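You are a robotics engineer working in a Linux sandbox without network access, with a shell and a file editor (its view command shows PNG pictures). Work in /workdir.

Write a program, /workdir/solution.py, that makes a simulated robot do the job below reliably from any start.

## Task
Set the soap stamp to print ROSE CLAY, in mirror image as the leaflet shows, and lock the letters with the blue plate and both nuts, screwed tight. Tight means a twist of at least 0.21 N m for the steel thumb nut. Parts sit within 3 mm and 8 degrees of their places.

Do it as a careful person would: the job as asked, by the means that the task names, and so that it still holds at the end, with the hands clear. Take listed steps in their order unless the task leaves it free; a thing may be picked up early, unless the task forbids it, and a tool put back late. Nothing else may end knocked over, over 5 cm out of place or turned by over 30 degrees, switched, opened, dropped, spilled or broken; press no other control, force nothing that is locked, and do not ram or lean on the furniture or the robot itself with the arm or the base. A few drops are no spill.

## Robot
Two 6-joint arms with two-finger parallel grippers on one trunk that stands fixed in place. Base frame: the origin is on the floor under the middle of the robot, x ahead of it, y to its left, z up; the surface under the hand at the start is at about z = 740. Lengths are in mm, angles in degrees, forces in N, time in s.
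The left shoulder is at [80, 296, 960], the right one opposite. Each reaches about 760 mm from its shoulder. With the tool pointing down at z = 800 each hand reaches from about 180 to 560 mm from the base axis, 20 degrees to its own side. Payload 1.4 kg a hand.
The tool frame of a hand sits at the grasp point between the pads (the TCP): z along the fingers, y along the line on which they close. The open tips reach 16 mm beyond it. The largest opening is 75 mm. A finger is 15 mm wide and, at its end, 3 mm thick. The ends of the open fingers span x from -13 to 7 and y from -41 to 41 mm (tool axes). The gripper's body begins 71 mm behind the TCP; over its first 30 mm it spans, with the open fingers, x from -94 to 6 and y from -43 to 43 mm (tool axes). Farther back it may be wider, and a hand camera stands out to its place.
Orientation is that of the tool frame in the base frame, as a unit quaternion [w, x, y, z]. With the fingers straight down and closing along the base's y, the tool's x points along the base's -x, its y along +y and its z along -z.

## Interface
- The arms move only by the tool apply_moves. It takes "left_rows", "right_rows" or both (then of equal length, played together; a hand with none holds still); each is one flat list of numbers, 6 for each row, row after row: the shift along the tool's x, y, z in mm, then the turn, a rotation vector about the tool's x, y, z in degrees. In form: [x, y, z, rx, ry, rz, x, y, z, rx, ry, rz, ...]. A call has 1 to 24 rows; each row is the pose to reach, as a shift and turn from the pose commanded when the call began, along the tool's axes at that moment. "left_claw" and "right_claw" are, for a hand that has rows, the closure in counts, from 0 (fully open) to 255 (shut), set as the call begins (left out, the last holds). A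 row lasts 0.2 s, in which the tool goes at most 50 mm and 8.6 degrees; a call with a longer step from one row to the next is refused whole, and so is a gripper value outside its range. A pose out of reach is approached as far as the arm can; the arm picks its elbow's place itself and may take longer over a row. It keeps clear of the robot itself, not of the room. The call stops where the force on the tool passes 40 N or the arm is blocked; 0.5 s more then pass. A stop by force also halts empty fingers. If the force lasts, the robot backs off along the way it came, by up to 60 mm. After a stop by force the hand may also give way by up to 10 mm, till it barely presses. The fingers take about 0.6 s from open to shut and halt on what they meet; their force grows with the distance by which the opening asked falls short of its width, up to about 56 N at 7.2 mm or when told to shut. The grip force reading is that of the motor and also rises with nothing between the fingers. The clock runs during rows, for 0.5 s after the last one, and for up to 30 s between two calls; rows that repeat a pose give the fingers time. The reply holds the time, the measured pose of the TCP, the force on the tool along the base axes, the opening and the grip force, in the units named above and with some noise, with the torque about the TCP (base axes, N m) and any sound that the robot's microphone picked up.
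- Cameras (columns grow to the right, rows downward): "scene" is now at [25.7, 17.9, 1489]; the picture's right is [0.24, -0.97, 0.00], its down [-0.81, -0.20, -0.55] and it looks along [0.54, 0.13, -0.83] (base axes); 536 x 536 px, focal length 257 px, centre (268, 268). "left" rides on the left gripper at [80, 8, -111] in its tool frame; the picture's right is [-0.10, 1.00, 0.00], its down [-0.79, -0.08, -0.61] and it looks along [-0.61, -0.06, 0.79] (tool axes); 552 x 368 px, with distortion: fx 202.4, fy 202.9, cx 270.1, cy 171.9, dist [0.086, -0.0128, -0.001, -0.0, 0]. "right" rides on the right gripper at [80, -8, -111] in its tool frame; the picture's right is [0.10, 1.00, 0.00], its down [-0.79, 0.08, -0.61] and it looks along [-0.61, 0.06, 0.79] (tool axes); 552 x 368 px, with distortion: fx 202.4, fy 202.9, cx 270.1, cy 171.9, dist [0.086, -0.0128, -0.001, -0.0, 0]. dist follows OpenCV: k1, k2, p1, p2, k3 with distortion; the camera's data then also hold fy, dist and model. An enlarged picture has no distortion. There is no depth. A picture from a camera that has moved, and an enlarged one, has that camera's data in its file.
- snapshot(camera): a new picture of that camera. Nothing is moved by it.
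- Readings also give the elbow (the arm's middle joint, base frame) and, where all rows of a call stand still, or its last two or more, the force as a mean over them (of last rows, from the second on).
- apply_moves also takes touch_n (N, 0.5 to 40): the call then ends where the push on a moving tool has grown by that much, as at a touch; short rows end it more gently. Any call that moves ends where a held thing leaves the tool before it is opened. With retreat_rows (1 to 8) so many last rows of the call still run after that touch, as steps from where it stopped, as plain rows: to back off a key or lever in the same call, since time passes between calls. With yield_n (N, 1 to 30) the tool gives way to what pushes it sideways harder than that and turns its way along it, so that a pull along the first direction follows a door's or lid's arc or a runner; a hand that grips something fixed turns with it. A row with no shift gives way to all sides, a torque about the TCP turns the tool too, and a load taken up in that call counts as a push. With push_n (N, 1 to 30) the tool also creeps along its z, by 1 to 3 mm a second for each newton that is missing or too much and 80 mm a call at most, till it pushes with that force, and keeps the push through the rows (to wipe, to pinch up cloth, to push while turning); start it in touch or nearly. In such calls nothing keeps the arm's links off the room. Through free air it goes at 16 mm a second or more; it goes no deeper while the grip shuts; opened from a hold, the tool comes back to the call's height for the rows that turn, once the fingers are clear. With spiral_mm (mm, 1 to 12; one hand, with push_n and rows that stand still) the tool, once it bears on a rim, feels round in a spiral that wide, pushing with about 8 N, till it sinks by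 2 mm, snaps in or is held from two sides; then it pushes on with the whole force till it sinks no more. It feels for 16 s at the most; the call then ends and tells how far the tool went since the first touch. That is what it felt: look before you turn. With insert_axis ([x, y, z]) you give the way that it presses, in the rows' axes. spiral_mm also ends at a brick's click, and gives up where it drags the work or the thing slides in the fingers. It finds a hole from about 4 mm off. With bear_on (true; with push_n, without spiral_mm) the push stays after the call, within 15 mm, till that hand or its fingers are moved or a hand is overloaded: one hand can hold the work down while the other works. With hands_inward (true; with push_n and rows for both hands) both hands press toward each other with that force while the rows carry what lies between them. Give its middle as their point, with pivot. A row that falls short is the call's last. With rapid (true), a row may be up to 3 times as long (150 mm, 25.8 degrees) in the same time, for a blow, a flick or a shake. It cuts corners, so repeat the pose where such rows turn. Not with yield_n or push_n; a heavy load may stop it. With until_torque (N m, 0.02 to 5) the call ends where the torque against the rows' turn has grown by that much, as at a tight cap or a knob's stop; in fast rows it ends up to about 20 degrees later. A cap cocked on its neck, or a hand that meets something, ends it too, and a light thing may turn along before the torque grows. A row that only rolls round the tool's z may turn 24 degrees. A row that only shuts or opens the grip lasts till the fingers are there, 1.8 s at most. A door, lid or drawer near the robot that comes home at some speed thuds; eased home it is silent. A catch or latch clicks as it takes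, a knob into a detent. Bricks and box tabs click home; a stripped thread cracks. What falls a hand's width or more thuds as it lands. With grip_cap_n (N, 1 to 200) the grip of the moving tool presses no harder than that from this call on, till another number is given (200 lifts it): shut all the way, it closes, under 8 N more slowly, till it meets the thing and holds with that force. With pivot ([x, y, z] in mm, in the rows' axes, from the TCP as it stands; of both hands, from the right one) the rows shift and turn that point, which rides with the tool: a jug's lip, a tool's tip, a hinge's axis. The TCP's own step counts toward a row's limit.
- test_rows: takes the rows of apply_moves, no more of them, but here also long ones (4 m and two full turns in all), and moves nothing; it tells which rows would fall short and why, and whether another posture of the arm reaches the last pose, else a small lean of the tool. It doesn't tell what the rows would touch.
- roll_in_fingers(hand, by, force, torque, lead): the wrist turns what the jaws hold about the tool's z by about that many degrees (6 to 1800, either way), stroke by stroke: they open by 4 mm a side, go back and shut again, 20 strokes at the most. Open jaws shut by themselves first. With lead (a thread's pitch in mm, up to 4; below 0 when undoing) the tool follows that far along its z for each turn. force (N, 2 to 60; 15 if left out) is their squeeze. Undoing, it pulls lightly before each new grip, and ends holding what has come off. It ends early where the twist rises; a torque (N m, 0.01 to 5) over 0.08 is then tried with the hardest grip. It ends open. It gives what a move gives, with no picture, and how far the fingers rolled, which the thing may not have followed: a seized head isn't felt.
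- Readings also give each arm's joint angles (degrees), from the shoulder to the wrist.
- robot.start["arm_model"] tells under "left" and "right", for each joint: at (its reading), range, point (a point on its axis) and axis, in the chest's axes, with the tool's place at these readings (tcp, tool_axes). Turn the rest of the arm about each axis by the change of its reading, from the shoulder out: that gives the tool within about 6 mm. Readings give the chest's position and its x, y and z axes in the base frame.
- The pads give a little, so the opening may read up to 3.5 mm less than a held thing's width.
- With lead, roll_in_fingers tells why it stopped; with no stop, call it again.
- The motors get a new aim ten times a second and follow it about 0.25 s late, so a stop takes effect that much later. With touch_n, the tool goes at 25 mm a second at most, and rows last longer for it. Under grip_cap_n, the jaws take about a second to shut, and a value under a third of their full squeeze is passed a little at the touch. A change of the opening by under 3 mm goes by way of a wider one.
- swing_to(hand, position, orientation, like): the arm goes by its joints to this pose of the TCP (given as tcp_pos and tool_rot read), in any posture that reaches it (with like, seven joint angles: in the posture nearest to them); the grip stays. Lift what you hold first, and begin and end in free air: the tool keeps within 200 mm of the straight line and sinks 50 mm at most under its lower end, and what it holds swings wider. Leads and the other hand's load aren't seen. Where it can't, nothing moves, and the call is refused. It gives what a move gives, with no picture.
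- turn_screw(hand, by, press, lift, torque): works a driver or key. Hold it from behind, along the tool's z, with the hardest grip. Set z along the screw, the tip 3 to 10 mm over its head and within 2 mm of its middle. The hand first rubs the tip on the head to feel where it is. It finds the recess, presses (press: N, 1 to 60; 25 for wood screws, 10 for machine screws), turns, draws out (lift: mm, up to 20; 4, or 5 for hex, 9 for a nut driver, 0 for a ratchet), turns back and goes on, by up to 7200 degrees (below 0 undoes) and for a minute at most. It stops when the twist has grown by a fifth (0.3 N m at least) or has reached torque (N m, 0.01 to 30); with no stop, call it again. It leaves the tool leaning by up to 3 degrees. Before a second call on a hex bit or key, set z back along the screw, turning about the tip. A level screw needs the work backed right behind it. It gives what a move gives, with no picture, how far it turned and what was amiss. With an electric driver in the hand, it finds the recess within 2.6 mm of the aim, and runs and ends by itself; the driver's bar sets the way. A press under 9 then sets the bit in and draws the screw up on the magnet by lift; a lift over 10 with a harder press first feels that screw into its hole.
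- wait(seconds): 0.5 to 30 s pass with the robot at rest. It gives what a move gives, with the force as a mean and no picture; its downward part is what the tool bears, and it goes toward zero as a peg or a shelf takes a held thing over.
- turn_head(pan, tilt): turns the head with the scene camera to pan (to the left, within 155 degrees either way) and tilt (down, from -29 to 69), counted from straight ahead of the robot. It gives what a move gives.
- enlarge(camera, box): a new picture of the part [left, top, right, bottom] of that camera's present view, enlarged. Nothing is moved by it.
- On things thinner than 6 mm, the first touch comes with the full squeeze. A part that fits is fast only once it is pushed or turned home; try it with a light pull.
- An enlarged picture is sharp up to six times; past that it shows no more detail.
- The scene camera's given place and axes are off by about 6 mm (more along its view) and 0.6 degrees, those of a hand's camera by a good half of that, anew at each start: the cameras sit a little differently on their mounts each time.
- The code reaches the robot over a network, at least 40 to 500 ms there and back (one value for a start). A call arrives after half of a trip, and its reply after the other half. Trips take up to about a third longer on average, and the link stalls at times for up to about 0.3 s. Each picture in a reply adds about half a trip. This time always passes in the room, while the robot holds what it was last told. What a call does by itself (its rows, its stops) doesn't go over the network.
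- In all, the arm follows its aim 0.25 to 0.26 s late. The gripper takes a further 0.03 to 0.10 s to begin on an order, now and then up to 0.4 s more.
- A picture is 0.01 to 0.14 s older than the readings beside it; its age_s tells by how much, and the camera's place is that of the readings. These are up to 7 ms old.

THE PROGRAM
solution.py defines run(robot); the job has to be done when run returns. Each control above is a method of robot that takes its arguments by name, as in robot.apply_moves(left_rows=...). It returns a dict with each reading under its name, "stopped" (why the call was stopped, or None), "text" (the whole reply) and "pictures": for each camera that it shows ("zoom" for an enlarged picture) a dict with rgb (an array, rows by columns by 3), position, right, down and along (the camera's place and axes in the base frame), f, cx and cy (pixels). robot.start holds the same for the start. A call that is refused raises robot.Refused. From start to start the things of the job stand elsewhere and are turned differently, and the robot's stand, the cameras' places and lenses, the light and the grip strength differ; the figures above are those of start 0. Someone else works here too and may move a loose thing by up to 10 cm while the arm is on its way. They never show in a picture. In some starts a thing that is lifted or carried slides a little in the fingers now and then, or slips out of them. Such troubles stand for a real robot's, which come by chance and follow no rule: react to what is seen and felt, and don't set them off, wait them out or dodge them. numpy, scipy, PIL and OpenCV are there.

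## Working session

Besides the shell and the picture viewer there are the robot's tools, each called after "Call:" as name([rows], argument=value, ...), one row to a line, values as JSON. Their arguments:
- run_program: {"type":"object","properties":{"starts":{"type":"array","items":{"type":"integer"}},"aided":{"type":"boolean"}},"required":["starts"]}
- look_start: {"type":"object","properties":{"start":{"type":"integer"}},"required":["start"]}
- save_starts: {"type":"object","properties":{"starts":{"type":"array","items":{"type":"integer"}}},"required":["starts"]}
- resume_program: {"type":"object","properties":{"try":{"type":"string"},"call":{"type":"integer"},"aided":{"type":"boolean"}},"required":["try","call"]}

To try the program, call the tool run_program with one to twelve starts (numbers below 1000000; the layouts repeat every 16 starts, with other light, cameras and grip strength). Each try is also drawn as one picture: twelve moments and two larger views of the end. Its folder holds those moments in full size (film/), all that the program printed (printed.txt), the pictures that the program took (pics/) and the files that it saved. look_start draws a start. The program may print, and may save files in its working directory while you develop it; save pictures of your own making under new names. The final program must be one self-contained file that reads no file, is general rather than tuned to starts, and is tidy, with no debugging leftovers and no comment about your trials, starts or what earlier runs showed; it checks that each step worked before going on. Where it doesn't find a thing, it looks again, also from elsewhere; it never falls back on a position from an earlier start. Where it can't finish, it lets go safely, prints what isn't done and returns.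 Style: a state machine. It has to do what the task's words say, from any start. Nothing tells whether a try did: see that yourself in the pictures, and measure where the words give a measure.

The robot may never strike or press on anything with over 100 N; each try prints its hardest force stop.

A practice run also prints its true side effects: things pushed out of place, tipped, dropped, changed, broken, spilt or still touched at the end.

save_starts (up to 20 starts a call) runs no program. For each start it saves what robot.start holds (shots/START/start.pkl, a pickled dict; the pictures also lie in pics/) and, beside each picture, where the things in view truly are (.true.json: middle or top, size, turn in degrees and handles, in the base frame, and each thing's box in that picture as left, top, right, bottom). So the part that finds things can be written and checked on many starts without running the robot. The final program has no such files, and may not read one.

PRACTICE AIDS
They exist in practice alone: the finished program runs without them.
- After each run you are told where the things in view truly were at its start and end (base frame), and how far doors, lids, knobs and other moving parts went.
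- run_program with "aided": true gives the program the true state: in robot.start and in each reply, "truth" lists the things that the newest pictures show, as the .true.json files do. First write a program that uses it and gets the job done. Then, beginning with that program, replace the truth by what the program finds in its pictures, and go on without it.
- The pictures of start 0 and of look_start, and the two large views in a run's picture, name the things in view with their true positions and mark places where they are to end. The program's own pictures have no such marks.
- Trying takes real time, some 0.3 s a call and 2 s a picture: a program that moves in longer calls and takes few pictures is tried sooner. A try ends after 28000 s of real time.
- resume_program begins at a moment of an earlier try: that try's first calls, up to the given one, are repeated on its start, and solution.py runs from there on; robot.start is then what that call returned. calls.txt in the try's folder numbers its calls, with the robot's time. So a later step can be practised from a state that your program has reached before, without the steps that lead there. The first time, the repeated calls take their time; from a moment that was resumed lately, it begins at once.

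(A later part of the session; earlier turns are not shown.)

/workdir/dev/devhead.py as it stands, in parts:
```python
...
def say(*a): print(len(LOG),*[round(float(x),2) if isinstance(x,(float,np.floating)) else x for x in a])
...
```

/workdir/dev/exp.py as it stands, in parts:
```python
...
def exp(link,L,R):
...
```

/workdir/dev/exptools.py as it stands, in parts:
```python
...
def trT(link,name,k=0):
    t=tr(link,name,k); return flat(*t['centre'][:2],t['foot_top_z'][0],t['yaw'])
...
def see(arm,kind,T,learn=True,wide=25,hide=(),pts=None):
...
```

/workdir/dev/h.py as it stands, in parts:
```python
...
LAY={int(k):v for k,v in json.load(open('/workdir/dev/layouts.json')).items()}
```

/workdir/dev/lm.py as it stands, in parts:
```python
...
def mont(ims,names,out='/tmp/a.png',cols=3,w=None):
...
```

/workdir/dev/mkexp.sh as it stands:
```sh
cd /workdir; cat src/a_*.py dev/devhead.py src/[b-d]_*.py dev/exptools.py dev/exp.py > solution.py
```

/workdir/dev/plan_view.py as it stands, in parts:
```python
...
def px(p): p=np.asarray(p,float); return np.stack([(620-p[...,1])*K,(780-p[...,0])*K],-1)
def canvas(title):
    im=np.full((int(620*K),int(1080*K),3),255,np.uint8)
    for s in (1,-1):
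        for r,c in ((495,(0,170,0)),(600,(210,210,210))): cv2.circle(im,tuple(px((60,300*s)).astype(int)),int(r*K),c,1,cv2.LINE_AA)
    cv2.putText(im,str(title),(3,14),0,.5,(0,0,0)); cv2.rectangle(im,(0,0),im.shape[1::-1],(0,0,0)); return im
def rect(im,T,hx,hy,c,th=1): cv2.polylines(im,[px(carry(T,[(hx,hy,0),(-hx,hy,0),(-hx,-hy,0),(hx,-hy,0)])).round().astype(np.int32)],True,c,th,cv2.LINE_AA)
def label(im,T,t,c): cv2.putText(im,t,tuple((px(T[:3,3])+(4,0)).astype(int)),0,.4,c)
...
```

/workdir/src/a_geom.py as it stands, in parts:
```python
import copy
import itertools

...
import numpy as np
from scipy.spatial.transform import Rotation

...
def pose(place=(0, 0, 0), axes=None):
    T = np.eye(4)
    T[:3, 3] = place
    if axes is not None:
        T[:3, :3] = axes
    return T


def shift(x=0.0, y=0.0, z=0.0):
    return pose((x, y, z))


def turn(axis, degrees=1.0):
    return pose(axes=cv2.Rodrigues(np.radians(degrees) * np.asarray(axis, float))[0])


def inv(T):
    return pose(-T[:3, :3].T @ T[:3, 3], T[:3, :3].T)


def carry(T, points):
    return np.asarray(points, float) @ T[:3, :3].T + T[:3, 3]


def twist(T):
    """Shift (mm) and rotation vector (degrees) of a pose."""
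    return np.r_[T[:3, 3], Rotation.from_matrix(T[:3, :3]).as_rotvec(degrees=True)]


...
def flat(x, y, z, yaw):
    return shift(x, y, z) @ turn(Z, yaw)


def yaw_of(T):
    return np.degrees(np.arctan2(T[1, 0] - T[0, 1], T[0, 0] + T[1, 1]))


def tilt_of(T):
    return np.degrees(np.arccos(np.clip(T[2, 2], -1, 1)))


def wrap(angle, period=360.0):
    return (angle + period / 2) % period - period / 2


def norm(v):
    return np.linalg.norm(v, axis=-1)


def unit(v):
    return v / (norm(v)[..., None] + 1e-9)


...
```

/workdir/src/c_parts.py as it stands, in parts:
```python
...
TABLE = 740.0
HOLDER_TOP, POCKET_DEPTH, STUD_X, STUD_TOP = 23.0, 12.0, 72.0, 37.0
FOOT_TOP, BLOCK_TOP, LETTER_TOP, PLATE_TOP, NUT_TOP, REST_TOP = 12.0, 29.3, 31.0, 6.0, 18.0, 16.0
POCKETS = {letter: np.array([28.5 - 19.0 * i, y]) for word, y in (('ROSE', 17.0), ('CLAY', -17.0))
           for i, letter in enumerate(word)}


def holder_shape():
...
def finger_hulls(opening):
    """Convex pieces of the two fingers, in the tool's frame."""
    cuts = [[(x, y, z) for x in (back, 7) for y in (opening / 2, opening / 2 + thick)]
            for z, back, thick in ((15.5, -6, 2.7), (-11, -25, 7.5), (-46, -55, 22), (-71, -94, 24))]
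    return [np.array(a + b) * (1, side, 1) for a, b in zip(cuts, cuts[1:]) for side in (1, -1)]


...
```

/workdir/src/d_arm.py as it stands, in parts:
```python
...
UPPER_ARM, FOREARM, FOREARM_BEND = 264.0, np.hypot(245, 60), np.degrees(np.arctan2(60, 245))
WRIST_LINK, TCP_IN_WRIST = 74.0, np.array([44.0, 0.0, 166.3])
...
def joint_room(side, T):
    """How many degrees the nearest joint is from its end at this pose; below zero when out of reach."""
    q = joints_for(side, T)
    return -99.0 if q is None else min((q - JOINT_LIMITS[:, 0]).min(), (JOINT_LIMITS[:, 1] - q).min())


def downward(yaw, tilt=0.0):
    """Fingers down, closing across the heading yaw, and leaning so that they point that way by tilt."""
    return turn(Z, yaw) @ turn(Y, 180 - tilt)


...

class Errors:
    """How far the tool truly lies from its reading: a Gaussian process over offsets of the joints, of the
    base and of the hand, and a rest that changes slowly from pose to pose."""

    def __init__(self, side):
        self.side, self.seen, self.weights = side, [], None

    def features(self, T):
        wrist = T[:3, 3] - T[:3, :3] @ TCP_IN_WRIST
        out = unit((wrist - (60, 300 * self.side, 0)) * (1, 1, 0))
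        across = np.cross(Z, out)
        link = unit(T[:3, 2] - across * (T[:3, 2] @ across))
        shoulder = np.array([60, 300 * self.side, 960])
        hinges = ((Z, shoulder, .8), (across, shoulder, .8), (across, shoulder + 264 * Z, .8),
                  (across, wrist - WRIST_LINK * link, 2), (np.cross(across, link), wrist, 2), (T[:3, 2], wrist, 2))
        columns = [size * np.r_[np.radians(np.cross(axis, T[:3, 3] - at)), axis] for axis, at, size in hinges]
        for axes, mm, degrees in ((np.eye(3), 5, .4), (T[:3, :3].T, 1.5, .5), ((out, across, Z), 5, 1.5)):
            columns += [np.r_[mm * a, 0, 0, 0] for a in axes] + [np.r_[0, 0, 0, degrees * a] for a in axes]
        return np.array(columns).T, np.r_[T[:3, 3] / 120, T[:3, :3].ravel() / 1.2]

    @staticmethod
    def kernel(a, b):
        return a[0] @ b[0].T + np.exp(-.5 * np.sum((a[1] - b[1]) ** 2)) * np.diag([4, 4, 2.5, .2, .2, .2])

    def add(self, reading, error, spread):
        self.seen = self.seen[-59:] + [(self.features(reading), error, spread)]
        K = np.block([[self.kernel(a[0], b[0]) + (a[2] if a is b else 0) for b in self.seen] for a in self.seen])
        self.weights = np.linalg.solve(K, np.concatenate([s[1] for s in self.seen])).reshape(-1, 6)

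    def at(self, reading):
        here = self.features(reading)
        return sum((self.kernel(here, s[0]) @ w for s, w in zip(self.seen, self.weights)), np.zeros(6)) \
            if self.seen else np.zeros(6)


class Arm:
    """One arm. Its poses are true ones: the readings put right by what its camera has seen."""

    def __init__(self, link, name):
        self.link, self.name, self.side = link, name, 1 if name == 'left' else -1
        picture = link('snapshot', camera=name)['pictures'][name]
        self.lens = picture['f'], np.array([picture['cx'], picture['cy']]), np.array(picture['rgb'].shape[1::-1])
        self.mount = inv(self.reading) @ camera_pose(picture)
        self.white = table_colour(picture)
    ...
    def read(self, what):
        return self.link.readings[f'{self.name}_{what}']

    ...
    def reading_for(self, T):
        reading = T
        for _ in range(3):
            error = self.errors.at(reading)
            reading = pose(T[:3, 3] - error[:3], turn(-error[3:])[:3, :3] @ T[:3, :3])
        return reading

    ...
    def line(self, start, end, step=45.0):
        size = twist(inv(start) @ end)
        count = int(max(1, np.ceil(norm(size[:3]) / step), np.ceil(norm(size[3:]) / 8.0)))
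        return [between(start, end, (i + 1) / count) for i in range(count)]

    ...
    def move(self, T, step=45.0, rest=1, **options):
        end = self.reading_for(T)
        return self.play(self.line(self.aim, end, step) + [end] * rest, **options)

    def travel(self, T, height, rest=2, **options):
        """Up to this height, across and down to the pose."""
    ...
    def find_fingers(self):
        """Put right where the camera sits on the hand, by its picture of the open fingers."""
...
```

```bash
cd /workdir; cat > src/f_plan.py <<'E'


# ---------------------------------------------------------------- things and the room round them

SOLIDS = {'holder': [corners((-92, -38, 0), (92, 38, HOLDER_TOP + 2))]
          + [corners((x - 4, -4, 0), (x + 4, 4, STUD_TOP)) for x in (STUD_X, -STUD_X)],
          'rest': [corners((x - 6, -36, 0), (x + 6, 36, REST_TOP)) for x in (50, -50)],
          'block': [corners((-7, -9, 0), (7, 9, LETTER_TOP))],
          'plate': [corners((-88, -29, 0), (88, 29, PLATE_TOP))],
          'nut': [corners((-13, -13, 0), (13, 13, NUT_TOP))]}


class Part:
    """A thing on the table. Once it is in its place on the holder, seat is its pose there."""

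    def __init__(self, name, kind, T, seat=None):
        self.name, self.kind, self.T, self.seat = name, kind, T, seat

    @property
    def solids(self):
        return [carry(self.T, solid) for solid in SOLIDS[self.kind]]

    @property
    def corners(self):
        return np.vstack(self.solids)

    @property
    def place(self):
        return self.T[:3, 3]

    @property
    def upright(self):
        return tilt_of(self.T) < 25


class Obstacles:
    """Solids, each taken as an upright box that reaches down to the table."""

    def __init__(self, solids):
        boxes = [cv2.minAreaRect(np.float32(solid[:, :2])) for solid in solids]
        self.middles, self.halves = (np.array([box[i] for box in boxes]).reshape(-1, 2) / (i + 1) for i in (0, 1))
        self.axes = np.array([turn(Z, box[2])[:2, :2] for box in boxes]).reshape(-1, 2, 2)
        self.tops = np.array([solid[:, 2].max() for solid in solids])

    def gaps(self, points):
        """How near each box comes to each point."""
        local = (points[None, :, :2] - self.middles[:, None]) @ self.axes
        return np.maximum((np.abs(local) - self.halves[:, None]).max(2), points[:, 2] - self.tops[:, None])

    def clearance(self, points, floor=0.0):
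        return self.gaps(points)[self.tops > floor + 3].min(initial=99.0)


def grid(low, high, pitch):
    sides = [np.linspace(a, b, int(np.ceil(abs(b - a) / pitch)) + 1) for a, b in zip(low, high)]
    return np.array(list(itertools.product(*sides)))


@functools.lru_cache
def hand_points(opening):
    """Points on the fingers, the gripper's body and the camera, in the tool's frame."""
    depths, backs, widths = np.array(FINGER[::-1]).T
    points = [grid((-94, -43, -71), (6, 43, -71), 15), grid((-94, -43, -101), (-94, 43, -71), 15),
              grid((60, -28, -135), (100, 28, -100), 20)]
    for z, side in itertools.product((16, 11, 5, -2, -11, -22, -34, -46, -58), (1, -1)):
        inner, outer = opening / 2, opening / 2 + np.interp(z, depths, widths)
        points.append(grid((np.interp(z, depths, backs), side * inner, z), (7, side * outer, z), 12))
    return np.vstack(points)


def about(point, R):
    return shift(*point) @ R @ shift(*-np.asarray(point, float))


# ---------------------------------------------------------------- ways to hold a part

PAD = 11.0
Grip = collections.namedtuple('Grip', 'width openings heights offsets twists tilt')
GRIPS = {'block': Grip(13.3, (36, 24), (23.5, 21), (0,), (0, 12, -12, 24, -24), 18),
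         'nut': Grip(28.2, (50, 40), (11, 9), (0,), (0,), 10),
         'plate': Grip(57.5, (75,), (3, 3), (0, 25, -25, 68, -68), (0, 9, -9, 18, -18), 10)}
TILTS = (-28, -15, 0, 10, 20, 30, 40, 48)
Grasp = collections.namedtuple('Grasp', 'cost tool hold opening')


def lowest(tool, opening=30):
    return carry(tool, hand_points(opening))[:, 2].min()


def grasps(part):
    """Ways to take a part: the tool's pose, and the part's pose in the tool once the jaws have squared it."""
    grip, T = GRIPS[part.kind], part.T
    floor = part.corners[:, 2].min() + (-0.5 if part.kind == 'plate' else 1.5)
    turns = {'block': range(0, 360, 90), 'plate': (0, 180), 'nut': range(0, 360, 20)}[part.kind]
    for quarter, offset, tilt in itertools.product(turns, grip.offsets, TILTS):
        across, point = T[:3, :3] @ turn(Z, quarter)[:3, 1], carry(T, (offset, 0, grip.heights[not part.upright]))
        if abs(across[2]) > 0.35 or (part.upright and tilt < 0):
            continue
        tool = shift(*point) @ downward(np.degrees(np.arctan2(-across[0], across[1])), tilt) @ shift(z=-PAD)
        tool = shift(z=max(0.0, floor - lowest(tool))) @ tool
        squared = about(point, turn(np.cross(across, tool[:3, 1]), np.degrees(1))) @ T
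        hold = inv(tool) @ squared @ turn(Z, quarter if part.kind == 'nut' else 0)
        for twisted, opening in itertools.product(grip.twists, grip.openings):
            cost = (abs(tilt - grip.tilt) / 25 + (twisted / 16) ** 2 + abs(offset) / 40
                    + 1.5 * (opening != grip.openings[0]))
            yield Grasp(cost, about(point, turn(Z, twisted)) @ tool, hold, opening)


def tilt_in(hold):
    """The tool's tilt when the part that it holds stands upright."""
    return np.degrees(np.arctan2(-hold[0, 2], -hold[2, 2]))


def standing(hold, T):
    """The tool's pose that stands the held part at this pose, or so near upright that it rights itself."""
    tool, lean = T @ inv(hold), np.clip(tilt_in(hold), TILTS[0], TILTS[-1]) - tilt_in(hold)
    if abs(lean) > 22:
        return None
    edge = T[:3, 3] - 8 * np.sign(lean) * np.cross(tool[:3, 1], Z)
    return about(edge, turn(tool[:3, 1], -lean)) @ tool


# ---------------------------------------------------------------- ways into the holder
# A way is a row of poses in the holder's frame, from where the part hovers to where it is pressed home.

def seats(part):
    if part.kind == 'nut':
        return [shift(x, 0, HOLDER_TOP + PLATE_TOP) for x in (STUD_X, -STUD_X)]
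    if part.kind == 'plate':
        return [flat(0, 0, HOLDER_TOP, half) for half in (0, 180)]
    halves = (0, 180) if part.name in 'OS' else (0,)
    return [flat(*POCKETS[part.name], HOLDER_TOP - POCKET_DEPTH, half) for half in halves]


def block_way(seat, toward):
    """One corner of the foot dips into the pocket and is pushed into the pocket's corner; then the block
    is righted and sinks."""
    corner = np.r_[np.array(toward) * (7, 9), 0]
    keys = [(1, -3, 6), (1, -3, 2), (1, -3, -2), (1, -3, -5.5), (1, -3, -5.5), (1, 1, -6), (1, 6, -7), (1, 6, -7),
            (.7, 6, -8), (.35, 5, -9), (0, 5, -10), (0, 2, -14), (0, 0, -17), (0, 0, -17)]
    return [shift(*(seat[:2, 3] + push * np.array(toward)), HOLDER_TOP + z)
            @ about(corner, turn((-8 * toward[1], 10 * toward[0], 0), lean)) @ pose(axes=seat[:3, :3])
            for lean, push, z in keys]


def plate_way(seat, side):
    """One long bar goes down beside a row of letters and is drawn against it; then the plate is levelled
    and shaken down over the studs."""
    keys = [(14, 0, 3, 48), (14, 0, 3, 43), (14, 0, 3, 38), (14, 0, 3, 35), (14, 0, 3, 35), (14, 3, -2, 34),
            (14, -4, -6, 33), (12, 4, -7, 32), (9, -4, -7, 32), (6, 4, -6, 32), (3, -4, -5, 32), (0, 0, -3, 32),
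            (0, 7, 0, 31), (0, 0, 2, 30), (0, -7, 0, 29), (0, 0, -2, 27), (0, 5, 0, 24), (0, -5, 0, 21),
            (0, 0, 0, 17), (0, 0, 0, 17)]
    return [shift(x, side * y, z) @ about((0, side * 24.5, 0), turn(X, -side * roll)) @ pose(axes=seat[:3, :3])
            for roll, x, y, z in keys]


def nut_way(seat, start, sweep):
    """The nut is pressed on the stud's end and turned."""
    keys = [(0, 8), (0, 3), (0, -2), (0, -5)] + [(a, -5) for a in np.linspace(0, sweep, int(sweep / 7.5) + 2)]
    return [flat(*seat[:2, 3], STUD_TOP + z, start - a) for a, z in keys]


def distance(side, places):
    return norm(np.asarray(places)[..., :2] - (60, 300 * side))


def strain(arm, tool):
    """The cost of working at this pose: small where the joints have room, endless where they have not."""
    if joint_room(arm.side, tool) < -15:
        return np.inf
    reading = arm.reading_for(tool)
    out = 8 * unit((reading[:3, 3] - (60, 300 * arm.side, 0)) * (1, 1, 0))
    room = min(joint_room(arm.side, shift(*(out + up * Z)) @ reading) for up in (0, 25))
    return np.inf if room < 1.5 else max(0.0, 20 - room) ** 2 / 150


def stroke(arm, axis, hold):
    """The heading at which a stroke on a nut at this place begins, and how far it can turn."""
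    outward = np.degrees(np.arctan2(axis[1] - 300 * arm.side, axis[0] - 60))
    free = [a for a in range(0, 101, 20)
            if all(strain(arm, flat(*axis, outward + s * a) @ inv(hold)) < np.inf for s in (1, -1))]
    half = max((a for i, a in enumerate(free) if a == 20 * i), default=0)
    return outward + half, 2 * half


# ---------------------------------------------------------------- what to do with a part

Move = collections.namedtuple('Move', 'cost arm grasp spot')
Way = collections.namedtuple('Way', 'cost seat poses')
NOWHERE = Move(np.inf, None, None, None)


def cheapest(options, default=None):
    return min((option for option in options if option.cost < np.inf), key=lambda option: option.cost, default=default)


class Planner:
    """Plans for one part among the others. Tool poses at which something went wrong before cost more."""

    def __init__(self, arms, part, parts, holder, setbacks=(), keep_free=()):
        self.arms, self.part, self.H, self.setbacks, self.keep_free = arms, part, holder, setbacks, keep_free
        self.others = [other for other in parts if other is not part]
        self.obstacles = Obstacles([solid for other in self.others for solid in other.solids])
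        self.known_ways = {}

    def shunned(self, arm, tool):
        return 2.0 * sum(by is arm and norm(twist(inv(T) @ tool) / [30, 30, 30, 7, 7, 7]) < 1 for by, T in self.setbacks)

    def effort(self, arm, tool, opening, floor=TABLE):
        """The cost of having the open hand at this pose."""
        cost = strain(arm, tool)
        if cost < np.inf:
            gap = self.obstacles.clearance(carry(tool, hand_points(opening)), floor)
            cost += np.inf if gap < -2 else max(0.0, 10 - gap) ** 2 / 20 + self.shunned(arm, tool)
        return cost

    def ways(self, arm, hold):
        part, tilt = self.part, tilt_in(hold)
        taken = [other.seat[:3, 3] for other in self.others if other.seat is not None and other.kind == part.kind]
        if abs(hold[1, 1]) < 0.9 or not (5 if part.kind == 'block' else -8) < tilt < (43 if part.kind == 'plate' else 33):
            return
        for seat in seats(part):
            if part.kind == 'block':
                for toward in itertools.product((1, -1), repeat=2):
                    crowded = any(norm(place - seat[:3, 3] - 19 * toward[0] * X) < 1 for place in taken)
                    yield 4.0 * crowded, seat, block_way(seat, toward)
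            elif part.kind == 'plate':
                yield from ((abs(tilt) / 20, seat, plate_way(seat, side)) for side in (1, -1))
            elif not any(norm(place - seat[:3, 3]) < 1 for place in taken):
                start, sweep = stroke(arm, carry(self.H, seat[:3, 3] + 8 * Z), hold)
                if sweep >= 120:
                    yield (200 - sweep) / 40, seat, nut_way(seat, start - yaw_of(self.H), sweep)

    def way(self, arm, hold):
        """The best way for this arm to put the part in its place, held like that."""
        key = (arm.name,) + tuple(np.round(hold[:3].ravel(), 1))
        if key not in self.known_ways:
            options = []
            for cost, seat, poses in self.ways(arm, hold):
                first, last = (self.H @ P @ inv(hold) for P in (poses[0], poses[-1]))
                options.append(Way(cost + max(strain(arm, first), strain(arm, last)) + self.shunned(arm, first), seat, poses))
            self.known_ways[key] = cheapest(options, Way(np.inf, None, None))
        return self.known_ways[key]

    def picks(self):
        """The best way for each arm to come by each hold."""
        best, floor = {}, self.part.corners[:, 2].min()
        for grasp, arm in itertools.product(list(grasps(self.part)), self.arms):
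            key = (arm.name,) + tuple(np.round(grasp.hold[:3].ravel(), 1))
            if grasp.cost < best.get(key, NOWHERE).cost:
                cost = grasp.cost + self.effort(arm, grasp.tool, grasp.opening, floor)
                best[key] = cheapest([best.get(key, NOWHERE), Move(cost, arm, grasp, None)], NOWHERE)
        return sorted((move for move in best.values() if move.arm), key=lambda move: move.cost)

    def direct(self, picks):
        return cheapest([move._replace(cost=move.cost + self.way(move.arm, move.grasp.hold).cost) for move in picks],
                        NOWHERE)

    def by_the_table(self, picks):
        """Where to stand the part so that it can then be taken to its place."""
        upright = Part(self.part.name, self.part.kind, shift(z=TABLE))
        finals = {(arm.name,) + tuple(np.round(grasp.hold[:3].ravel(), 1)):
                  Move(grasp.cost + self.way(arm, grasp.hold).cost, arm, grasp, None)
                  for grasp in reversed(list(grasps(upright))) for arm in self.arms}
        finals, picks = ([move for arm in self.arms for move in sorted(
            (m for m in moves if m.arm is arm and m.cost < np.inf), key=lambda m: m.cost)[:6]]
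            for moves in (finals.values(), [m for m in picks if standing(m.grasp.hold, np.eye(4)) is not None]))
        if not picks:
            return NOWHERE
        spots = grid((270, -420, TABLE), (540, 460, TABLE), 22)
        crowd = Obstacles([solid for other in self.others for solid in other.solids] + list(self.keep_free))
        room = crowd.gaps(spots - 99 * Z).min(0)
        awkward = sum(np.min([m.cost + (distance(m.arm.side, spots) - 420).clip(0) / 40 for m in moves], 0)
                      for moves in (picks, finals) if moves)
        awkward = awkward + (75 - room).clip(0) / 20 + (norm(spots - self.H[:3, 3]) + norm(spots - self.part.place)) / 500
        found = []
        for i in [i for i in awkward.argsort() if room[i] > 38][:60]:
            options = [self.through(flat(*spots[i], yaw), picks, finals, crowd) for yaw in range(0, 360, 30)]
            found += [move._replace(cost=move.cost + awkward[i] / 2) for move in options if move.arm]
            if len(found) > 12:
                break
        return cheapest(found, NOWHERE)

    def through(self, T, picks, finals, crowd):
        body = carry(T, grid(*SOLIDS[self.part.kind][0][[0, -2]], 10))
        if crowd.clearance(body - 99 * Z) < 22 or body[:, 0].min() < AREA[0, 0] + 45:
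            return NOWHERE
        after = 0.0
        if finals:
            after = min(m.cost + self.effort(m.arm, T @ inv(m.grasp.hold), m.grasp.opening) for m in finals)
        if after == np.inf:
            return NOWHERE
        headings = range(0, 360, 60) if self.part.kind == 'nut' else (0,)
        tools = [(m, T @ turn(Z, a), standing(m.grasp.hold, T @ turn(Z, a))) for m in picks for a in headings]
        return cheapest([m._replace(cost=m.cost + after + self.effort(m.arm, tool, m.grasp.opening), spot=spot)
                         for m, spot, tool in tools], NOWHERE)

    def best(self, picks):
        """Straight to its place where that goes well, else by way of a spot on the table."""
        direct = self.direct(picks)
        if direct.cost < 3.5:
            return direct
        detour = self.by_the_table(picks)
        return cheapest([direct, detour._replace(cost=detour.cost / 2 + 2.5)], NOWHERE)


# ---------------------------------------------------------------- bringing the holder within reach

Drag = collections.namedtuple('Drag', 'cost arm tools poses blockers')
TRAIL, WORK_REACH = 115.0, 500.0


def overreach(H, reach):
    """By how much the pockets and the studs lie farther from the shoulders than this, at the worst."""
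    pockets, studs = carry(H, corners((-29, -17, 0), (29, 17, 0))), carry(H, [(x, 0, 0) for x in (STUD_X, -STUD_X)])
    return max(min(distance(side, pockets).max() for side in (1, -1)),
               np.minimum(distance(1, studs), distance(-1, studs)).max()) - reach


def trailed(H, end, heading, length):
    """The holder's poses, 10 mm apart, while the stud at this end is drawn along a straight line."""
    stud, along, poses = carry(H, (end * STUD_X, 0, 0)), end * H[:3, 0], [H]
    step = 10 * turn(Z, heading)[:3, 0]
    for _ in range(int(length / 10)):
        stud, along = stud + step, unit(step + TRAIL * along)
        poses.append(flat(*(stud - STUD_X * along), np.degrees(np.arctan2(end * along[1], end * along[0]))))
    return poses


def plan_drag(arms, holder, parts, movable):
    """How to draw the holder nearer by a stud, and which of the movable parts are in the way."""
    loose = [part for part in parts if part is not holder and part.seat is None]
    points = [np.vstack([grid(*solid[[0, -2]], 12) for solid in SOLIDS[part.kind]]) for part in loose]
    owner = np.repeat(np.arange(len(loose)), [len(p) for p in points])
    points = np.vstack([carry(part.T, p) for part, p in zip(loose, points)] + [np.zeros((0, 3))])
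    options = []
    for end, heading in itertools.product((1, -1), range(0, 360, 12)):
        poses, blockers = trailed(holder.T, end, heading, 300), set()
        pushed = max(0.0, -end * holder.T[:3, 0] @ turn(Z, heading)[:3, 0])
        gaps = [(np.abs(carry(inv(P), points)[:, :2]) - (92, 38)).max(1) for P in poses]
        for i, P in enumerate(poses[1:], 1):
            blockers |= {loose[k] for k in owner[gaps[i] < np.minimum(gaps[0] - 0.5, 12 + 0.6 * i)]}
            if blockers - set(movable) or carry(P, SOLIDS['holder'][0])[:, 0].min() < AREA[0, 0] + 40 or pushed * i > 5:
                break
            handed = sum(min(distance(side, part.place) - 540, 1) > 0 or distance(side, P[:3, 3]) > WORK_REACH - 35
                         for part in movable for side in [max((1, -1), key=lambda s: -distance(s, part.place))])
            cost = (max(0.0, overreach(P, WORK_REACH - 25)) / 4 + max(0.0, overreach(P, WORK_REACH - 70)) / 50 + i / 12
                    + abs(wrap(yaw_of(P) - yaw_of(holder.T))) / 60 + 2 * pushed + len(blockers) + 0.4 * handed)
            if overreach(P, 0) < overreach(holder.T, 0) - 15:
                options.append((cost, end, poses[:i + 1], sorted(blockers, key=lambda part: part.name)))
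    for cost, end, poses, blockers in sorted(options, key=lambda option: option[0])[:200]:
        drags = []
        for arm, heading, tilt in itertools.product(arms, range(0, 360, 30), (10, 20, 30, 40)):
            hold = shift(end * STUD_X, 0, HOLDER_TOP + 8) @ downward(heading, tilt) @ shift(z=-PAD)
            tools = [P @ hold for P in poses]
            drags.append(Drag(tilt / 20 + max(strain(arm, tools[i]) for i in (0, len(tools) // 2, -1)), arm, tools,
                              poses, blockers))
        if cheapest(drags):
            return cheapest(drags)
    return None
E
python3 - <<'E'
import re
p='/workdir/src/a_geom.py'; s=open(p).read()
s=s.replace("import copy\nimport itertools","import collections\nimport copy\nimport functools\nimport itertools")
open(p,'w').write(s)
p='/workdir/src/c_parts.py'; s=open(p).read()
s=s.replace("""    cuts = [[(x, y, z) for x in (back, 7) for y in (opening / 2, opening / 2 + thick)]
            for z, back, thick in ((15.5, -6, 2.7), (-11, -25, 7.5), (-46, -55, 22), (-71, -94, 24))]
""","""    cuts = [[(x, y, z) for x in (back, 7) for y in (opening / 2, opening / 2 + thick)] for z, back, thick in FINGER]
""")
s=s.replace("""           for i, letter in enumerate(word)}
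""","""           for i, letter in enumerate(word)}
FINGER = ((15.5, -6, 2.7), (-11, -25, 7.5), (-46, -55, 22), (-71, -94, 24))  # z, least x and thickness
""")
open(p,'w').write(s)
p='/workdir/src/d_arm.py'; s=open(p).read()
a=s.index("class Errors:"); b=s.index("class Arm:")
s=s[:a]+'''class Errors:
    """How far the tool truly lies from its reading: a Gaussian process over offsets of the joints, of the
    base and of the hand, and a rest that changes slowly from pose to pose."""

    REST = np.array([4, 4, 2.5, .2, .2, .2])

    def __init__(self, side):
        self.side, self.seen = side, []
        self.offsets, self.places, self.weights = np.zeros(24), np.zeros((0, 12)), np.zeros((0, 6))

    def features(self, T):
        wrist, shoulder = T[:3, 3] - T[:3, :3] @ TCP_IN_WRIST, np.array([60, 300 * self.side, 960])
        out = unit((wrist - shoulder) * (1, 1, 0))
        across = np.array([-out[1], out[0], 0])
        link = unit(T[:3, 2] - across * (T[:3, 2] @ across))
        axes = np.array([Z, across, across, across, np.cross(across, link), T[:3, 2]]) * np.c_[[.8, .8, .8, 2, 2, 2]]
        hinges = np.array([shoulder, shoulder, shoulder + UPPER_ARM * Z, wrist - WRIST_LINK * link, wrist, wrist])
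        columns = np.zeros((4, 6, 6))
        columns[0] = np.c_[np.radians(np.cross(axes, T[:3, 3] - hinges)), axes]
        for block, (frame, mm, degrees) in zip(columns[1:], ((np.eye(3), 5, .4), (T[:3, :3].T, 1.5, .5),
                                                             (np.array([out, across, Z]), 5, 1.5))):
            block[:3, :3], block[3:, 3:] = mm * frame, degrees * frame
        return columns.reshape(24, 6).T, np.r_[T[:3, 3] / 120, T[:3, :3].ravel() / 1.2]

    def add(self, reading, error, spread):
        self.seen = self.seen[-59:] + [(*self.features(reading), error, spread)]
        linear, self.places, errors, spreads = (np.array(column) for column in zip(*self.seen))
        linear, nearness = linear.reshape(-1, 24), np.exp(-.5 * norm(self.places[:, None] - self.places) ** 2)
        K = linear @ linear.T + np.kron(nearness, np.diag(self.REST)) + block_diag(*spreads)
        weights = np.linalg.solve(K, errors.ravel())
        self.offsets, self.weights = linear.T @ weights, weights.reshape(-1, 6)

    def at(self, reading):
        linear, place = self.features(reading)
        return linear @ self.offsets + self.REST * (np.exp(-.5 * norm(self.places - place) ** 2) @ self.weights)


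'''+s[b:]
s=s.replace("        for _ in range(3):\n            error = self.errors.at(reading)","        for _ in range(2):\n            error = self.errors.at(reading)")
open(p,'w').write(s)
p='/workdir/src/a_geom.py'; s=open(p).read()
s=s.replace("from scipy.spatial","from scipy.linalg import block_diag\nfrom scipy.spatial")
open(p,'w').write(s)
E
cat > dev/dry.py <<'E'
import sys,time; sys.path.insert(0,'/workdir/dev')
from plan_view import *
class FA(Arm):
    def __init__(s,name): s.name=name; s.side=1 if name=='left' else -1; s.errors=Errors(s.side)
def world(s):
    P=[];n=0
    for t in LAY[s]:
        T=flat(*t['centre'][:2],t['foot_top_z'][0],t['yaw']); m=t['name']
        if 'holder' in m: P.append(Part('holder','holder',T))
        elif 'keeper' in m: P+= [Part('plate','plate',T),Part('rest','rest',shift(z=-16)@T)]
        elif 'nut' in m: n+=1; P.append(Part(f'nut {n}','nut',T))
        elif 'letter' in m: P.append(Part(m.split()[1].upper(),'block',T))
    return P
def drawp(im,p,c=None):
    if p.kind=='holder': rect(im,p.T,92,38,c or (0,0,0))
    elif p.kind=='plate': rect(im,p.T,88,29,c or (0,0,255))
    elif p.kind=='nut': cv2.circle(im,tuple(px(p.place).astype(int)),6,c or (100,100,100),1)
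    elif p.kind=='block': c=c or ((255,0,0) if p.name in 'KT' else (170,120,0)); rect(im,p.T,7,9,c); label(im,p.T,p.name,c)
def dry(P,im,out):
    arms=[FA('left'),FA('right')]; N={p.name:p for p in P}; H=N['holder']
    todo=[N[n] for n in list('ROSECLAY')+['plate','nut 1','nut 2'] if n in N]
    for p in P: drawp(im,p)
    def do(p,m):
        g=m.grasp; tw=wrap(yaw_of(g.tool@g.hold)-yaw_of(p.T)) if p.kind!='nut' else 0
        out.append(f"{p.name}:{m.arm.name[0]}t{tilt_in(g.hold):.0f}"+(f"w{tw:.0f}" if abs(tw)>1 else '')+(f"o{inv(g.hold)[0,3]:.0f}" if p.kind=='plate' else '')+('>T' if m.spot is not None else '')+f"({m.cost:.1f})")
        if m.spot is not None: p.T=m.spot; drawp(im,p,(255,0,255))
    for _ in range(14):
        if overreach(H.T,WORK_REACH)<=0: break
        d=plan_drag(arms,H,P,todo)
        if d is None: out.append('NODRAG'); return
        if d.blockers:
            p=d.blockers[0]; pl=Planner(arms,p,P,d.poses[-1],keep_free=[carry(T,SOLIDS['holder'][0]) for T in d.poses]); m=pl.by_the_table(pl.picks())
            if not m.arm: out.append('STUCK '+p.name); return
            do(p,m); continue
        out.append(f"DRAG{d.arm.name[0]}{10*len(d.poses)-10}/{wrap(yaw_of(d.poses[-1])-yaw_of(H.T)):.0f}c{d.cost:.1f}"); H.T=d.poses[-1]; drawp(im,H,(0,160,160))
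    for p in todo:
        for k in range(4):
            pl=Planner(arms,p,P,H.T); m=pl.best(pl.picks())
            if not m.arm: out.append('STUCK '+p.name); break
            do(p,m)
            if m.spot is None: p.seat=pl.way(m.arm,m.grasp.hold).seat; p.T=H.T@p.seat; break
if __name__=='__main__':
    ims=[]
    for s in [int(a) for a in sys.argv[1:]] or range(16):
        im=canvas(s); out=[]; t0=time.time(); dry(world(s),im,out); ims.append(im); print(s,f'{time.time()-t0:.0f}s',' '.join(out),flush=True)
    mont(ims,['']*16,cols=4)
E
python3 dev/dry.py
```

```text
0 3s DRAGl200/52c0.9 R:lt20(0.1) O:lt48w-12>T(4.1) O:lt20(0.1) S:lt30>T(3.2) S:lt20(0.1) E:lt20>T(2.8) E:lt20(0.1) C:lt10w24(3.4) L:lt20(0.1) A:lt20(0.1) Y:lt48w12>T(4.4) Y:lt10(0.3) plate:rt10o2>T(3.0) plate:lt0o0(0.4) nut 1:lt10(0.0) nut 2:lt10(0.0)
1 3s R:lt40>T(3.4) R:lt20(0.1) O:lt20(0.1) S:lt20(0.1) E:lt20(0.1) C:lt10w-12(1.0) L:lt40>T(4.1) L:lt20(0.1) A:lt20(0.1) Y:lt30(0.5) plate:rt10o2>T(3.0) plate:lt0o0(0.4) nut 1:lt40>T(3.6) nut 1:lt10(0.0) nut 2:rt40>T(3.6) nut 2:lt10(0.0)
2 3s L:lt20>T(0.5) DRAGr260/-84c1.1 R:rt20(0.1) S:rt20(0.1) E:lt30w12(1.0) C:lt20>T(2.8) C:lt20(0.1) L:lt20(0.1) A:lt20(0.1) Y:lt48w24>T(6.0) Y:lt20(0.1) plate:rt0o-0(1.4) nut 1:rt40>T(3.6) nut 1:lt10(0.0) nut 2:rt10(0.5)
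3 3s A:lt20>T(0.6) DRAGl140/20c0.5 R:lt10(0.4) O:lt30w12(1.4) S:lt20(0.1) E:rt48w12>T(4.5) E:lt20(0.1) C:lt30w-24(2.8) L:lt20w12(0.6) A:lt20(0.1) Y:lt20(2.2) plate:lt20o-4(1.7) nut 1:lt10(0.0) nut 2:lt48>T(3.8) nut 2:lt10(0.0)
4 5s A:lt20>T(0.6) nut 1:lt10>T(0.4) DRAGl270/6c1.0 R:lt20>T(2.8) R:lt20(0.1) O:lt20(0.1) S:lt30(0.5) E:lt10w-12(2.2) C:lt20>T(2.8) C:lt20(0.1) L:lt20>T(2.8) L:lt20(0.1) A:lt20(0.1) Y:rt30(0.5) plate:rt0o0(0.4) nut 1:lt10(0.0) nut 2:lt10(0.0)
5 2s R:lt30(0.5) O:lt30w12(1.9) S:lt20(0.1) E:lt30(0.5) C:lt30(0.5) L:lt20>T(3.1) L:rt20(0.1) A:lt20>T(2.8) A:lt20(0.1) Y:lt20>T(2.8) Y:lt20(0.1) plate:rt40w-9o32(4.2) nut 1:lt10(0.0) nut 2:rt10(0.0)
6 4s R:lt20>T(0.6) DRAGl100/-1c0.5 R:lt20(0.1) O:lt20(0.4) S:rt40>T(3.6) S:lt20(0.1) E:lt20(0.1) C:lt20(0.1) L:lt20>T(2.7) L:lt20(0.1) A:lt30(0.5) Y:lt20(0.1) plate:rt30o6>T(3.7) plate:lt0o-0(0.4) nut 1:lt10(0.0) nut 2:lt10(0.0)
7 2s R:lt30w-12(2.3) O:rt20(0.1) S:rt48w12>T(4.4) S:lt20(0.1) E:lt20(0.1) C:lt10(1.7) L:rt30>T(3.1) L:lt20(0.1) A:lt20(0.1) Y:lt30>T(3.1) Y:rt20(0.1) plate:rt10o-2(0.5) nut 1:lt10(0.0) nut 2:lt10(0.0)
8 2s R:lt48>T(3.9) R:rt20(0.1) O:lt20>T(2.8) O:rt20(0.1) S:rt30(0.5) C:lt20>T(2.9) C:rt20(0.1) L:rt20(0.1) A:lt20>T(2.8) A:rt20(0.1) plate:rt0w-9o-0(1.7) nut 1:rt10(0.0) nut 2:rt20(1.3)
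9 5s E:lt20>T(0.6) L:lt20>T(0.6) DRAGl170/-37c0.5 R:lt48>T(3.8) R:lt20(0.1) O:rt40>T(3.7) O:lt20(0.1) S:rt40>T(3.7) S:lt20(0.1) E:lt20(0.1) C:lt20(0.1) L:lt20(0.1) A:lt20(0.1) Y:lt20w-12(0.8) plate:rt10o2>T(3.1) plate:lt0o-0(0.4) nut 1:lt10(0.0) nut 2:lt10(0.0)
10 3s DRAGl160/3c0.5 R:lt20(0.1) O:lt30(0.5) S:lt48w-24>T(5.4) S:lt20(0.1) E:lt10(0.4) C:lt20(0.5) L:lt20(0.1) A:lt20(0.4) Y:lt20(0.1) plate:rt48w-18o8>T(5.1) plate:lt0o0(0.4) nut 1:lt10(0.0) nut 2:rt10>T(2.7) nut 2:lt10(0.0)
11 2s DRAGl170/12c0.5 R:lt20(0.1) S:lt20(0.1) E:rt20>T(2.7) E:lt20(0.1) STUCK C L:lt20(0.1) A:lt30w24(3.4) Y:rt20(0.1) plate:rt30w18o-6(4.0) nut 1:rt30(2.0) nut 2:rt30(2.5)
12 4s Y:rt20>T(0.5) DRAGr240/-58c1.0 R:lt20(0.1) O:rt48w-24>T(9.5) O:lt20(0.1) S:rt20(0.1) E:lt40>T(3.4) E:lt20(0.1) C:lt20(0.1) L:lt48>T(4.1) L:lt20(0.1) A:rt20(0.1) Y:rt20(0.1) plate:rt30w-18o6(3.8) nut 1:rt10(0.0) nut 2:rt10(0.0)
13 2s R:lt10w24(3.1) O:lt48>T(3.7) O:lt20(0.1) S:lt20(0.1) E:lt20(0.1) C:lt20(0.2) L:lt20w12(0.7) A:lt20(0.1) Y:lt48w12>T(4.2) Y:lt20(0.1) plate:lt40w9o-7(3.5) nut 1:rt10(0.0) nut 2:lt30(2.8)
14 3s DRAGr100/-40c0.5 R:lt20(0.1) O:lt40>T(3.4) O:lt20(0.1) S:rt30(0.5) E:lt40>T(3.5) E:rt20(0.1) C:lt48w-12>T(4.5) C:lt20(0.1) L:lt20(0.1) A:lt20(0.1) Y:rt20(0.1) plate:rt10o-2(0.5) nut 1:rt40>T(3.7) nut 1:rt10(0.0) nut 2:lt30(2.3)
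15 4s nut 2:lt10>T(0.3) DRAGl210/-26c0.5 R:lt40w12>T(3.9) R:lt20(0.2) O:lt20(0.1) S:lt48>T(3.7) S:lt20(0.1) E:lt20(0.1) C:lt48>T(4.0) C:lt20(0.1) L:lt20(0.1) A:lt20(0.1) Y:lt10w12(2.4) plate:rt30w-9o5(2.7) nut 1:lt10(0.0) nut 2:lt10(0.0)
```

```bash
cd /workdir; cat > dev/exp.py <<'E'
def exp(link,L,R):
    R.travel(shift(250,-480,960)@downward(0),950)
    L.find_fingers()
    H=trT(link,'stamp holder')
    L.travel(shift(*H[:2,3],860)@downward(0,10),880); see(L,'holder',H)
    for tilt,x in ((58,560),(68,600),(-35,300),(-45,280)):
        T=shift(x,560 if tilt>0 else 400,830)@downward(np.degrees(np.arctan2(260 if tilt>0 else 100,x-60)),tilt)
        L.travel(T,880,opening=30)
        for z in (800,785,770,755,745):
            L.move(shift(z=z-830)@T,step=5,rest=2); say('tilt',tilt,'aim',z,'tcp',L.tool[2,3],'cam',(L.tool@L.mount)[2,3],'true tilt',180-tilt_of(L.tool))
            if L.tool[2,3]>z+12: break
        link('enlarge',camera='scene',box=[60,130,260,330])
        L.move(shift(z=40)@T)
E
sh dev/mkexp.sh
```

```text
(no output)
```

Call:
run_program(starts=[7], aided=true)

```text
start 7: the program ran to its end; ended at 62 s after 35 calls; force stops 0; side effects: none; picture: runs/016_start7/film.png
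truly, at the start (base frame, mm): stamp holder middle [289.0, 150.0, 759.0], turned 88.0 degrees; letter r block middle [628.0, 168.0, 755.0], turned -140.0 degrees; letter o block middle [380.0, -25.0, 755.0], turned 119.0 degrees; letter s block middle [648.0, -16.0, 755.0], turned -3.0 degrees; letter e block middle [491.0, 10.0, 755.0], turned 107.0 degrees; letter c block middle [545.0, 438.0, 755.0], turned -2.0 degrees; letter l block middle [561.0, -31.0, 755.0], turned -136.0 degrees; letter a block middle [435.0, 203.0, 755.0], turned 149.0 degrees; letter y block middle [578.0, 32.0, 755.0], turned -9.0 degrees; keeper plate middle [481.0, -127.0, 759.0], turned -72.0 degrees; steel thumb nut middle [481.0, 180.0, 749.0], turned -28.0 degrees; steel thumb nut middle [538.0, 142.0, 749.0], turned 102.0 degrees; plate rest middle [481.0, -127.0, 748.0], turned -72.0 degrees; letter k block middle [468.0, 345.0, 755.0], turned -90.0 degrees; letter t block middle [598.0, 345.0, 755.0], turned -90.0 degrees
truly, at the end (base frame, mm): stamp holder middle [289.0, 150.0, 759.0], turned 88.0 degrees; letter r block middle [628.0, 168.0, 755.0], turned -140.0 degrees; letter o block middle [380.0, -25.0, 755.0], turned 119.0 degrees; letter s block middle [648.0, -16.0, 755.0], turned -3.0 degrees; letter e block middle [491.0, 10.0, 755.0], turned 107.0 degrees; letter c block middle [545.0, 438.0, 755.0], turned -2.0 degrees; letter l block middle [561.0, -31.0, 755.0], turned -136.0 degrees; letter a block middle [435.0, 203.0, 755.0], turned 149.0 degrees; letter y block middle [578.0, 32.0, 755.0], turned -9.0 degrees; keeper plate middle [481.0, -127.0, 759.0], turned -72.0 degrees; steel thumb nut middle [481.0, 180.0, 749.0], turned -28.0 degrees;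 steel thumb nut middle [538.0, 142.0, 749.0], turned 102.0 degrees; letter k block middle [468.0, 345.0, 755.0], turned -90.0 degrees; letter t block middle [598.0, 345.0, 755.0], turned -90.0 degrees
```

```bash
cd /workdir; grep -v '^$' runs/016_start7/printed.txt | cut -c1-200 | tail -56
```

```text
3   3.6s r n12 {} [ 249.7 -481.2  961.8] err [-0.3 -1.2  1.8] [-0.3  0.3 -0.1] F [ 3.1 -2.1  1.4] op 75.0  
4 fingers left [-3.95 -0.85  4.32  0.01 -0.   -0.01] 1.0
5   7.3s l n13 {} [287.2 149.3 859.7] err [-1.8 -0.7 -0.3] [-0.1  0.  -0.1] F [ 0.9 -1.4  1.2] op 75.0  
6 see holder 0.91 234 [-8.03  5.63  0.36  1.89  2.87  2.03]
6    innovation [ 1.9   1.9  -0.08  2.81 -1.99 -2.03]
6    error [ 2.04  2.06 -0.06  2.74 -1.91 -2.02]
7   12.6s l n20 {'left_claw': 153} [560.3 560.6 831.6] err [0.3 0.6 1.6] [ 0.2 -0.   0.1] F [ 0.5 -0.2  1.3] op 29.8  
8   14.9s l n8 {} [559.9 560.6 801.8] err [-0.1  0.6  1.8] [ 0.2 -0.   0.1] F [-0.   0.   1.7] op 29.8  
8 tilt 58 aim 800 tcp 801.84 cam 791.98 true tilt 58.12
9   16.6s l n5 {} [559.5 560.2 786.1] err [-0.4  0.2  1.1] [ 0.2 -0.   0.1] F [-2.7 -1.4  1.9] op 29.8  
9 tilt 58 aim 785 tcp 786.14 cam 776.28 true tilt 58.12
10   18.2s l n5 {} [559.5 560.3 772.2] err [-0.5  0.3  2.2] [ 0.2 -0.   0.1] F [-0.1 -0.1  1.8] op 29.8  
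10 tilt 58 aim 770 tcp 772.24 cam 762.38 true tilt 58.12
11   19.9s l n5 {} [559.1 560.  761.1] err [-0.9  0.   6.1] [0.1 0.2 0.1] F [-2.9 -1.3  5. ] op 29.8  
11 tilt 58 aim 755 tcp 761.14 cam 751.9 true tilt 57.87
12   21.4s l n4 {} [559.5 560.  759. ] err [-0.5  0.  14. ] [-0.2  0.7  0.1] F [-8.7 -4.6 12.7] op 29.8  
12 tilt 58 aim 745 tcp 759.04 cam 751.12 true tilt 57.34
14   23.2s l n4 {} [561.5 560.6 867.9] err [ 1.5  0.6 -2.1] [ 0.2 -0.   0.1] F [ 0.2  0.  -1. ] op 29.8  
15   25.7s l n9 {'left_claw': 153} [601.8 561.3 831.1] err [1.8 1.3 1.1] [ 0.  -0.1  0.1] F [0.6 0.4 1.8] op 29.8  
16   27.9s l n8 {} [600.5 561.1 802.3] err [0.5 1.1 2.3] [-0.   0.   0.2] F [-2.7 -0.7  2.1] op 29.8  
16 tilt 68 aim 800 tcp 802.29 cam 768.26 true tilt 67.96
17   29.6s l n5 {} [600.  560.4 788.9] err [0.  0.4 3.9] [-0.   0.   0.2] F [-3.8 -1.6  3.6] op 29.8  
17 tilt 68 aim 785 tcp 788.89 cam 754.86 true tilt 67.96
18   31.3s l n5 {} [601.2 561.5 788.7] err [ 1.2  1.5 18.7] [ 0.  -0.1  0.1] F [-9.2 -3.9 12.9] op 29.8  
18 tilt 68 aim 770 tcp 788.69 cam 754.26 true tilt 68.13
20   33.1s l n4 {} [599.2 558.9 868.9] err [-0.8 -1.1 -1.1] [-0.   0.1  0.1] F [-0.4  0.1 -0.6] op 29.8  
21   38.0s l n21 {'left_claw': 153} [300.7 400.9 830.6] err [0.7 0.9 0.5] [ 0.2 -0.3 -0.2] F [-0.2  0.2  1.1] op 29.8  
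22   40.5s l n9 {} [300.1 400.4 802.8] err [0.1 0.4 2.7] [ 0.2 -0.2 -0.2] F [-0.8 -0.2  1.1] op 29.8  
22 tilt -35 aim 800 tcp 802.76 cam 945.13 true tilt 34.74
23   42.5s l n6 {} [299.6 400.6 787.7] err [-0.4  0.6  2.6] [ 0.2 -0.1 -0.2] F [-2.2 -0.7  1.2] op 29.8  
23 tilt -35 aim 785 tcp 787.66 cam 930.04 true tilt 34.88
24   44.4s l n6 {} [299.1 400.7 771.6] err [-0.9  0.7  1.5] [ 0.1 -0.1 -0.2] F [-1.8 -0.7  1.8] op 29.8  
24 tilt -35 aim 770 tcp 771.56 cam 913.93 true tilt 34.9
25   46.3s l n6 {} [298.8 400.6 758.8] err [-1.2  0.6  3.7] [ 0.   0.1 -0.2] F [-1.9 -0.7  2.5] op 29.8  
25 tilt -35 aim 755 tcp 758.76 cam 901.14 true tilt 35.12
26   47.9s l n5 {} [298.9 400.7 758.4] err [-1.1  0.7 13.3] [-0.2  0.7 -0.2] F [-2.7 -1.   7. ] op 29.8  
26 tilt -35 aim 745 tcp 758.36 cam 900.75 true tilt 35.74
28   49.7s l n4 {} [299.1 400.6 866.4] err [-0.9  0.6 -3.7] [ 0.   0.2 -0.1] F [-1.4 -1.9 -1.9] op 29.8  
29   52.2s l n9 {'left_claw': 153} [279.2 400.5 832.6] err [-0.8  0.5  2.6] [-0.  -0.1 -0.3] F [-3.7 -1.6  1.2] op 29.8  
30   54.7s l n9 {} [278.9 400.8 802.8] err [-1.1  0.8  2.8] [-0.1 -0.  -0.2] F [-0.7 -0.   0.9] op 29.8  
30 tilt -45 aim 800 tcp 802.8 cam 943.34 true tilt 45.07
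31   56.6s l n6 {} [278.9 400.5 787.6] err [-1.1  0.5  2.6] [-0.1 -0.2 -0.3] F [-1.  -0.2  1.6] op 29.8  
31 tilt -45 aim 785 tcp 787.6 cam 928.19 true tilt 44.92
32   58.5s l n6 {} [279.6 400.5 772. ] err [-0.5  0.5  2. ] [-0.2  0.1 -0.3] F [-2.9 -0.7  2.1] op 29.8  
32 tilt -45 aim 770 tcp 772.0 cam 912.5 true tilt 45.17
33   60.4s l n6 {} [280.  400.3 771.2] err [ 0.1  0.3 16.2] [-0.1  0.8 -0.1] F [-2.1 -0.5  7.1] op 29.8  
33 tilt -45 aim 755 tcp 771.2 cam 911.49 true tilt 45.76
35   61.9s l n4 {} [277.6 399.6 837.2] err [ -2.4  -0.4 -32.8] [ 0.   0.  -0.1] F [ 5.6  2.6 -3.1] op 29.8  {'left hand out of reach, approached as far as the arm can': 'row 3 (row 3: joint 4 at its e
```

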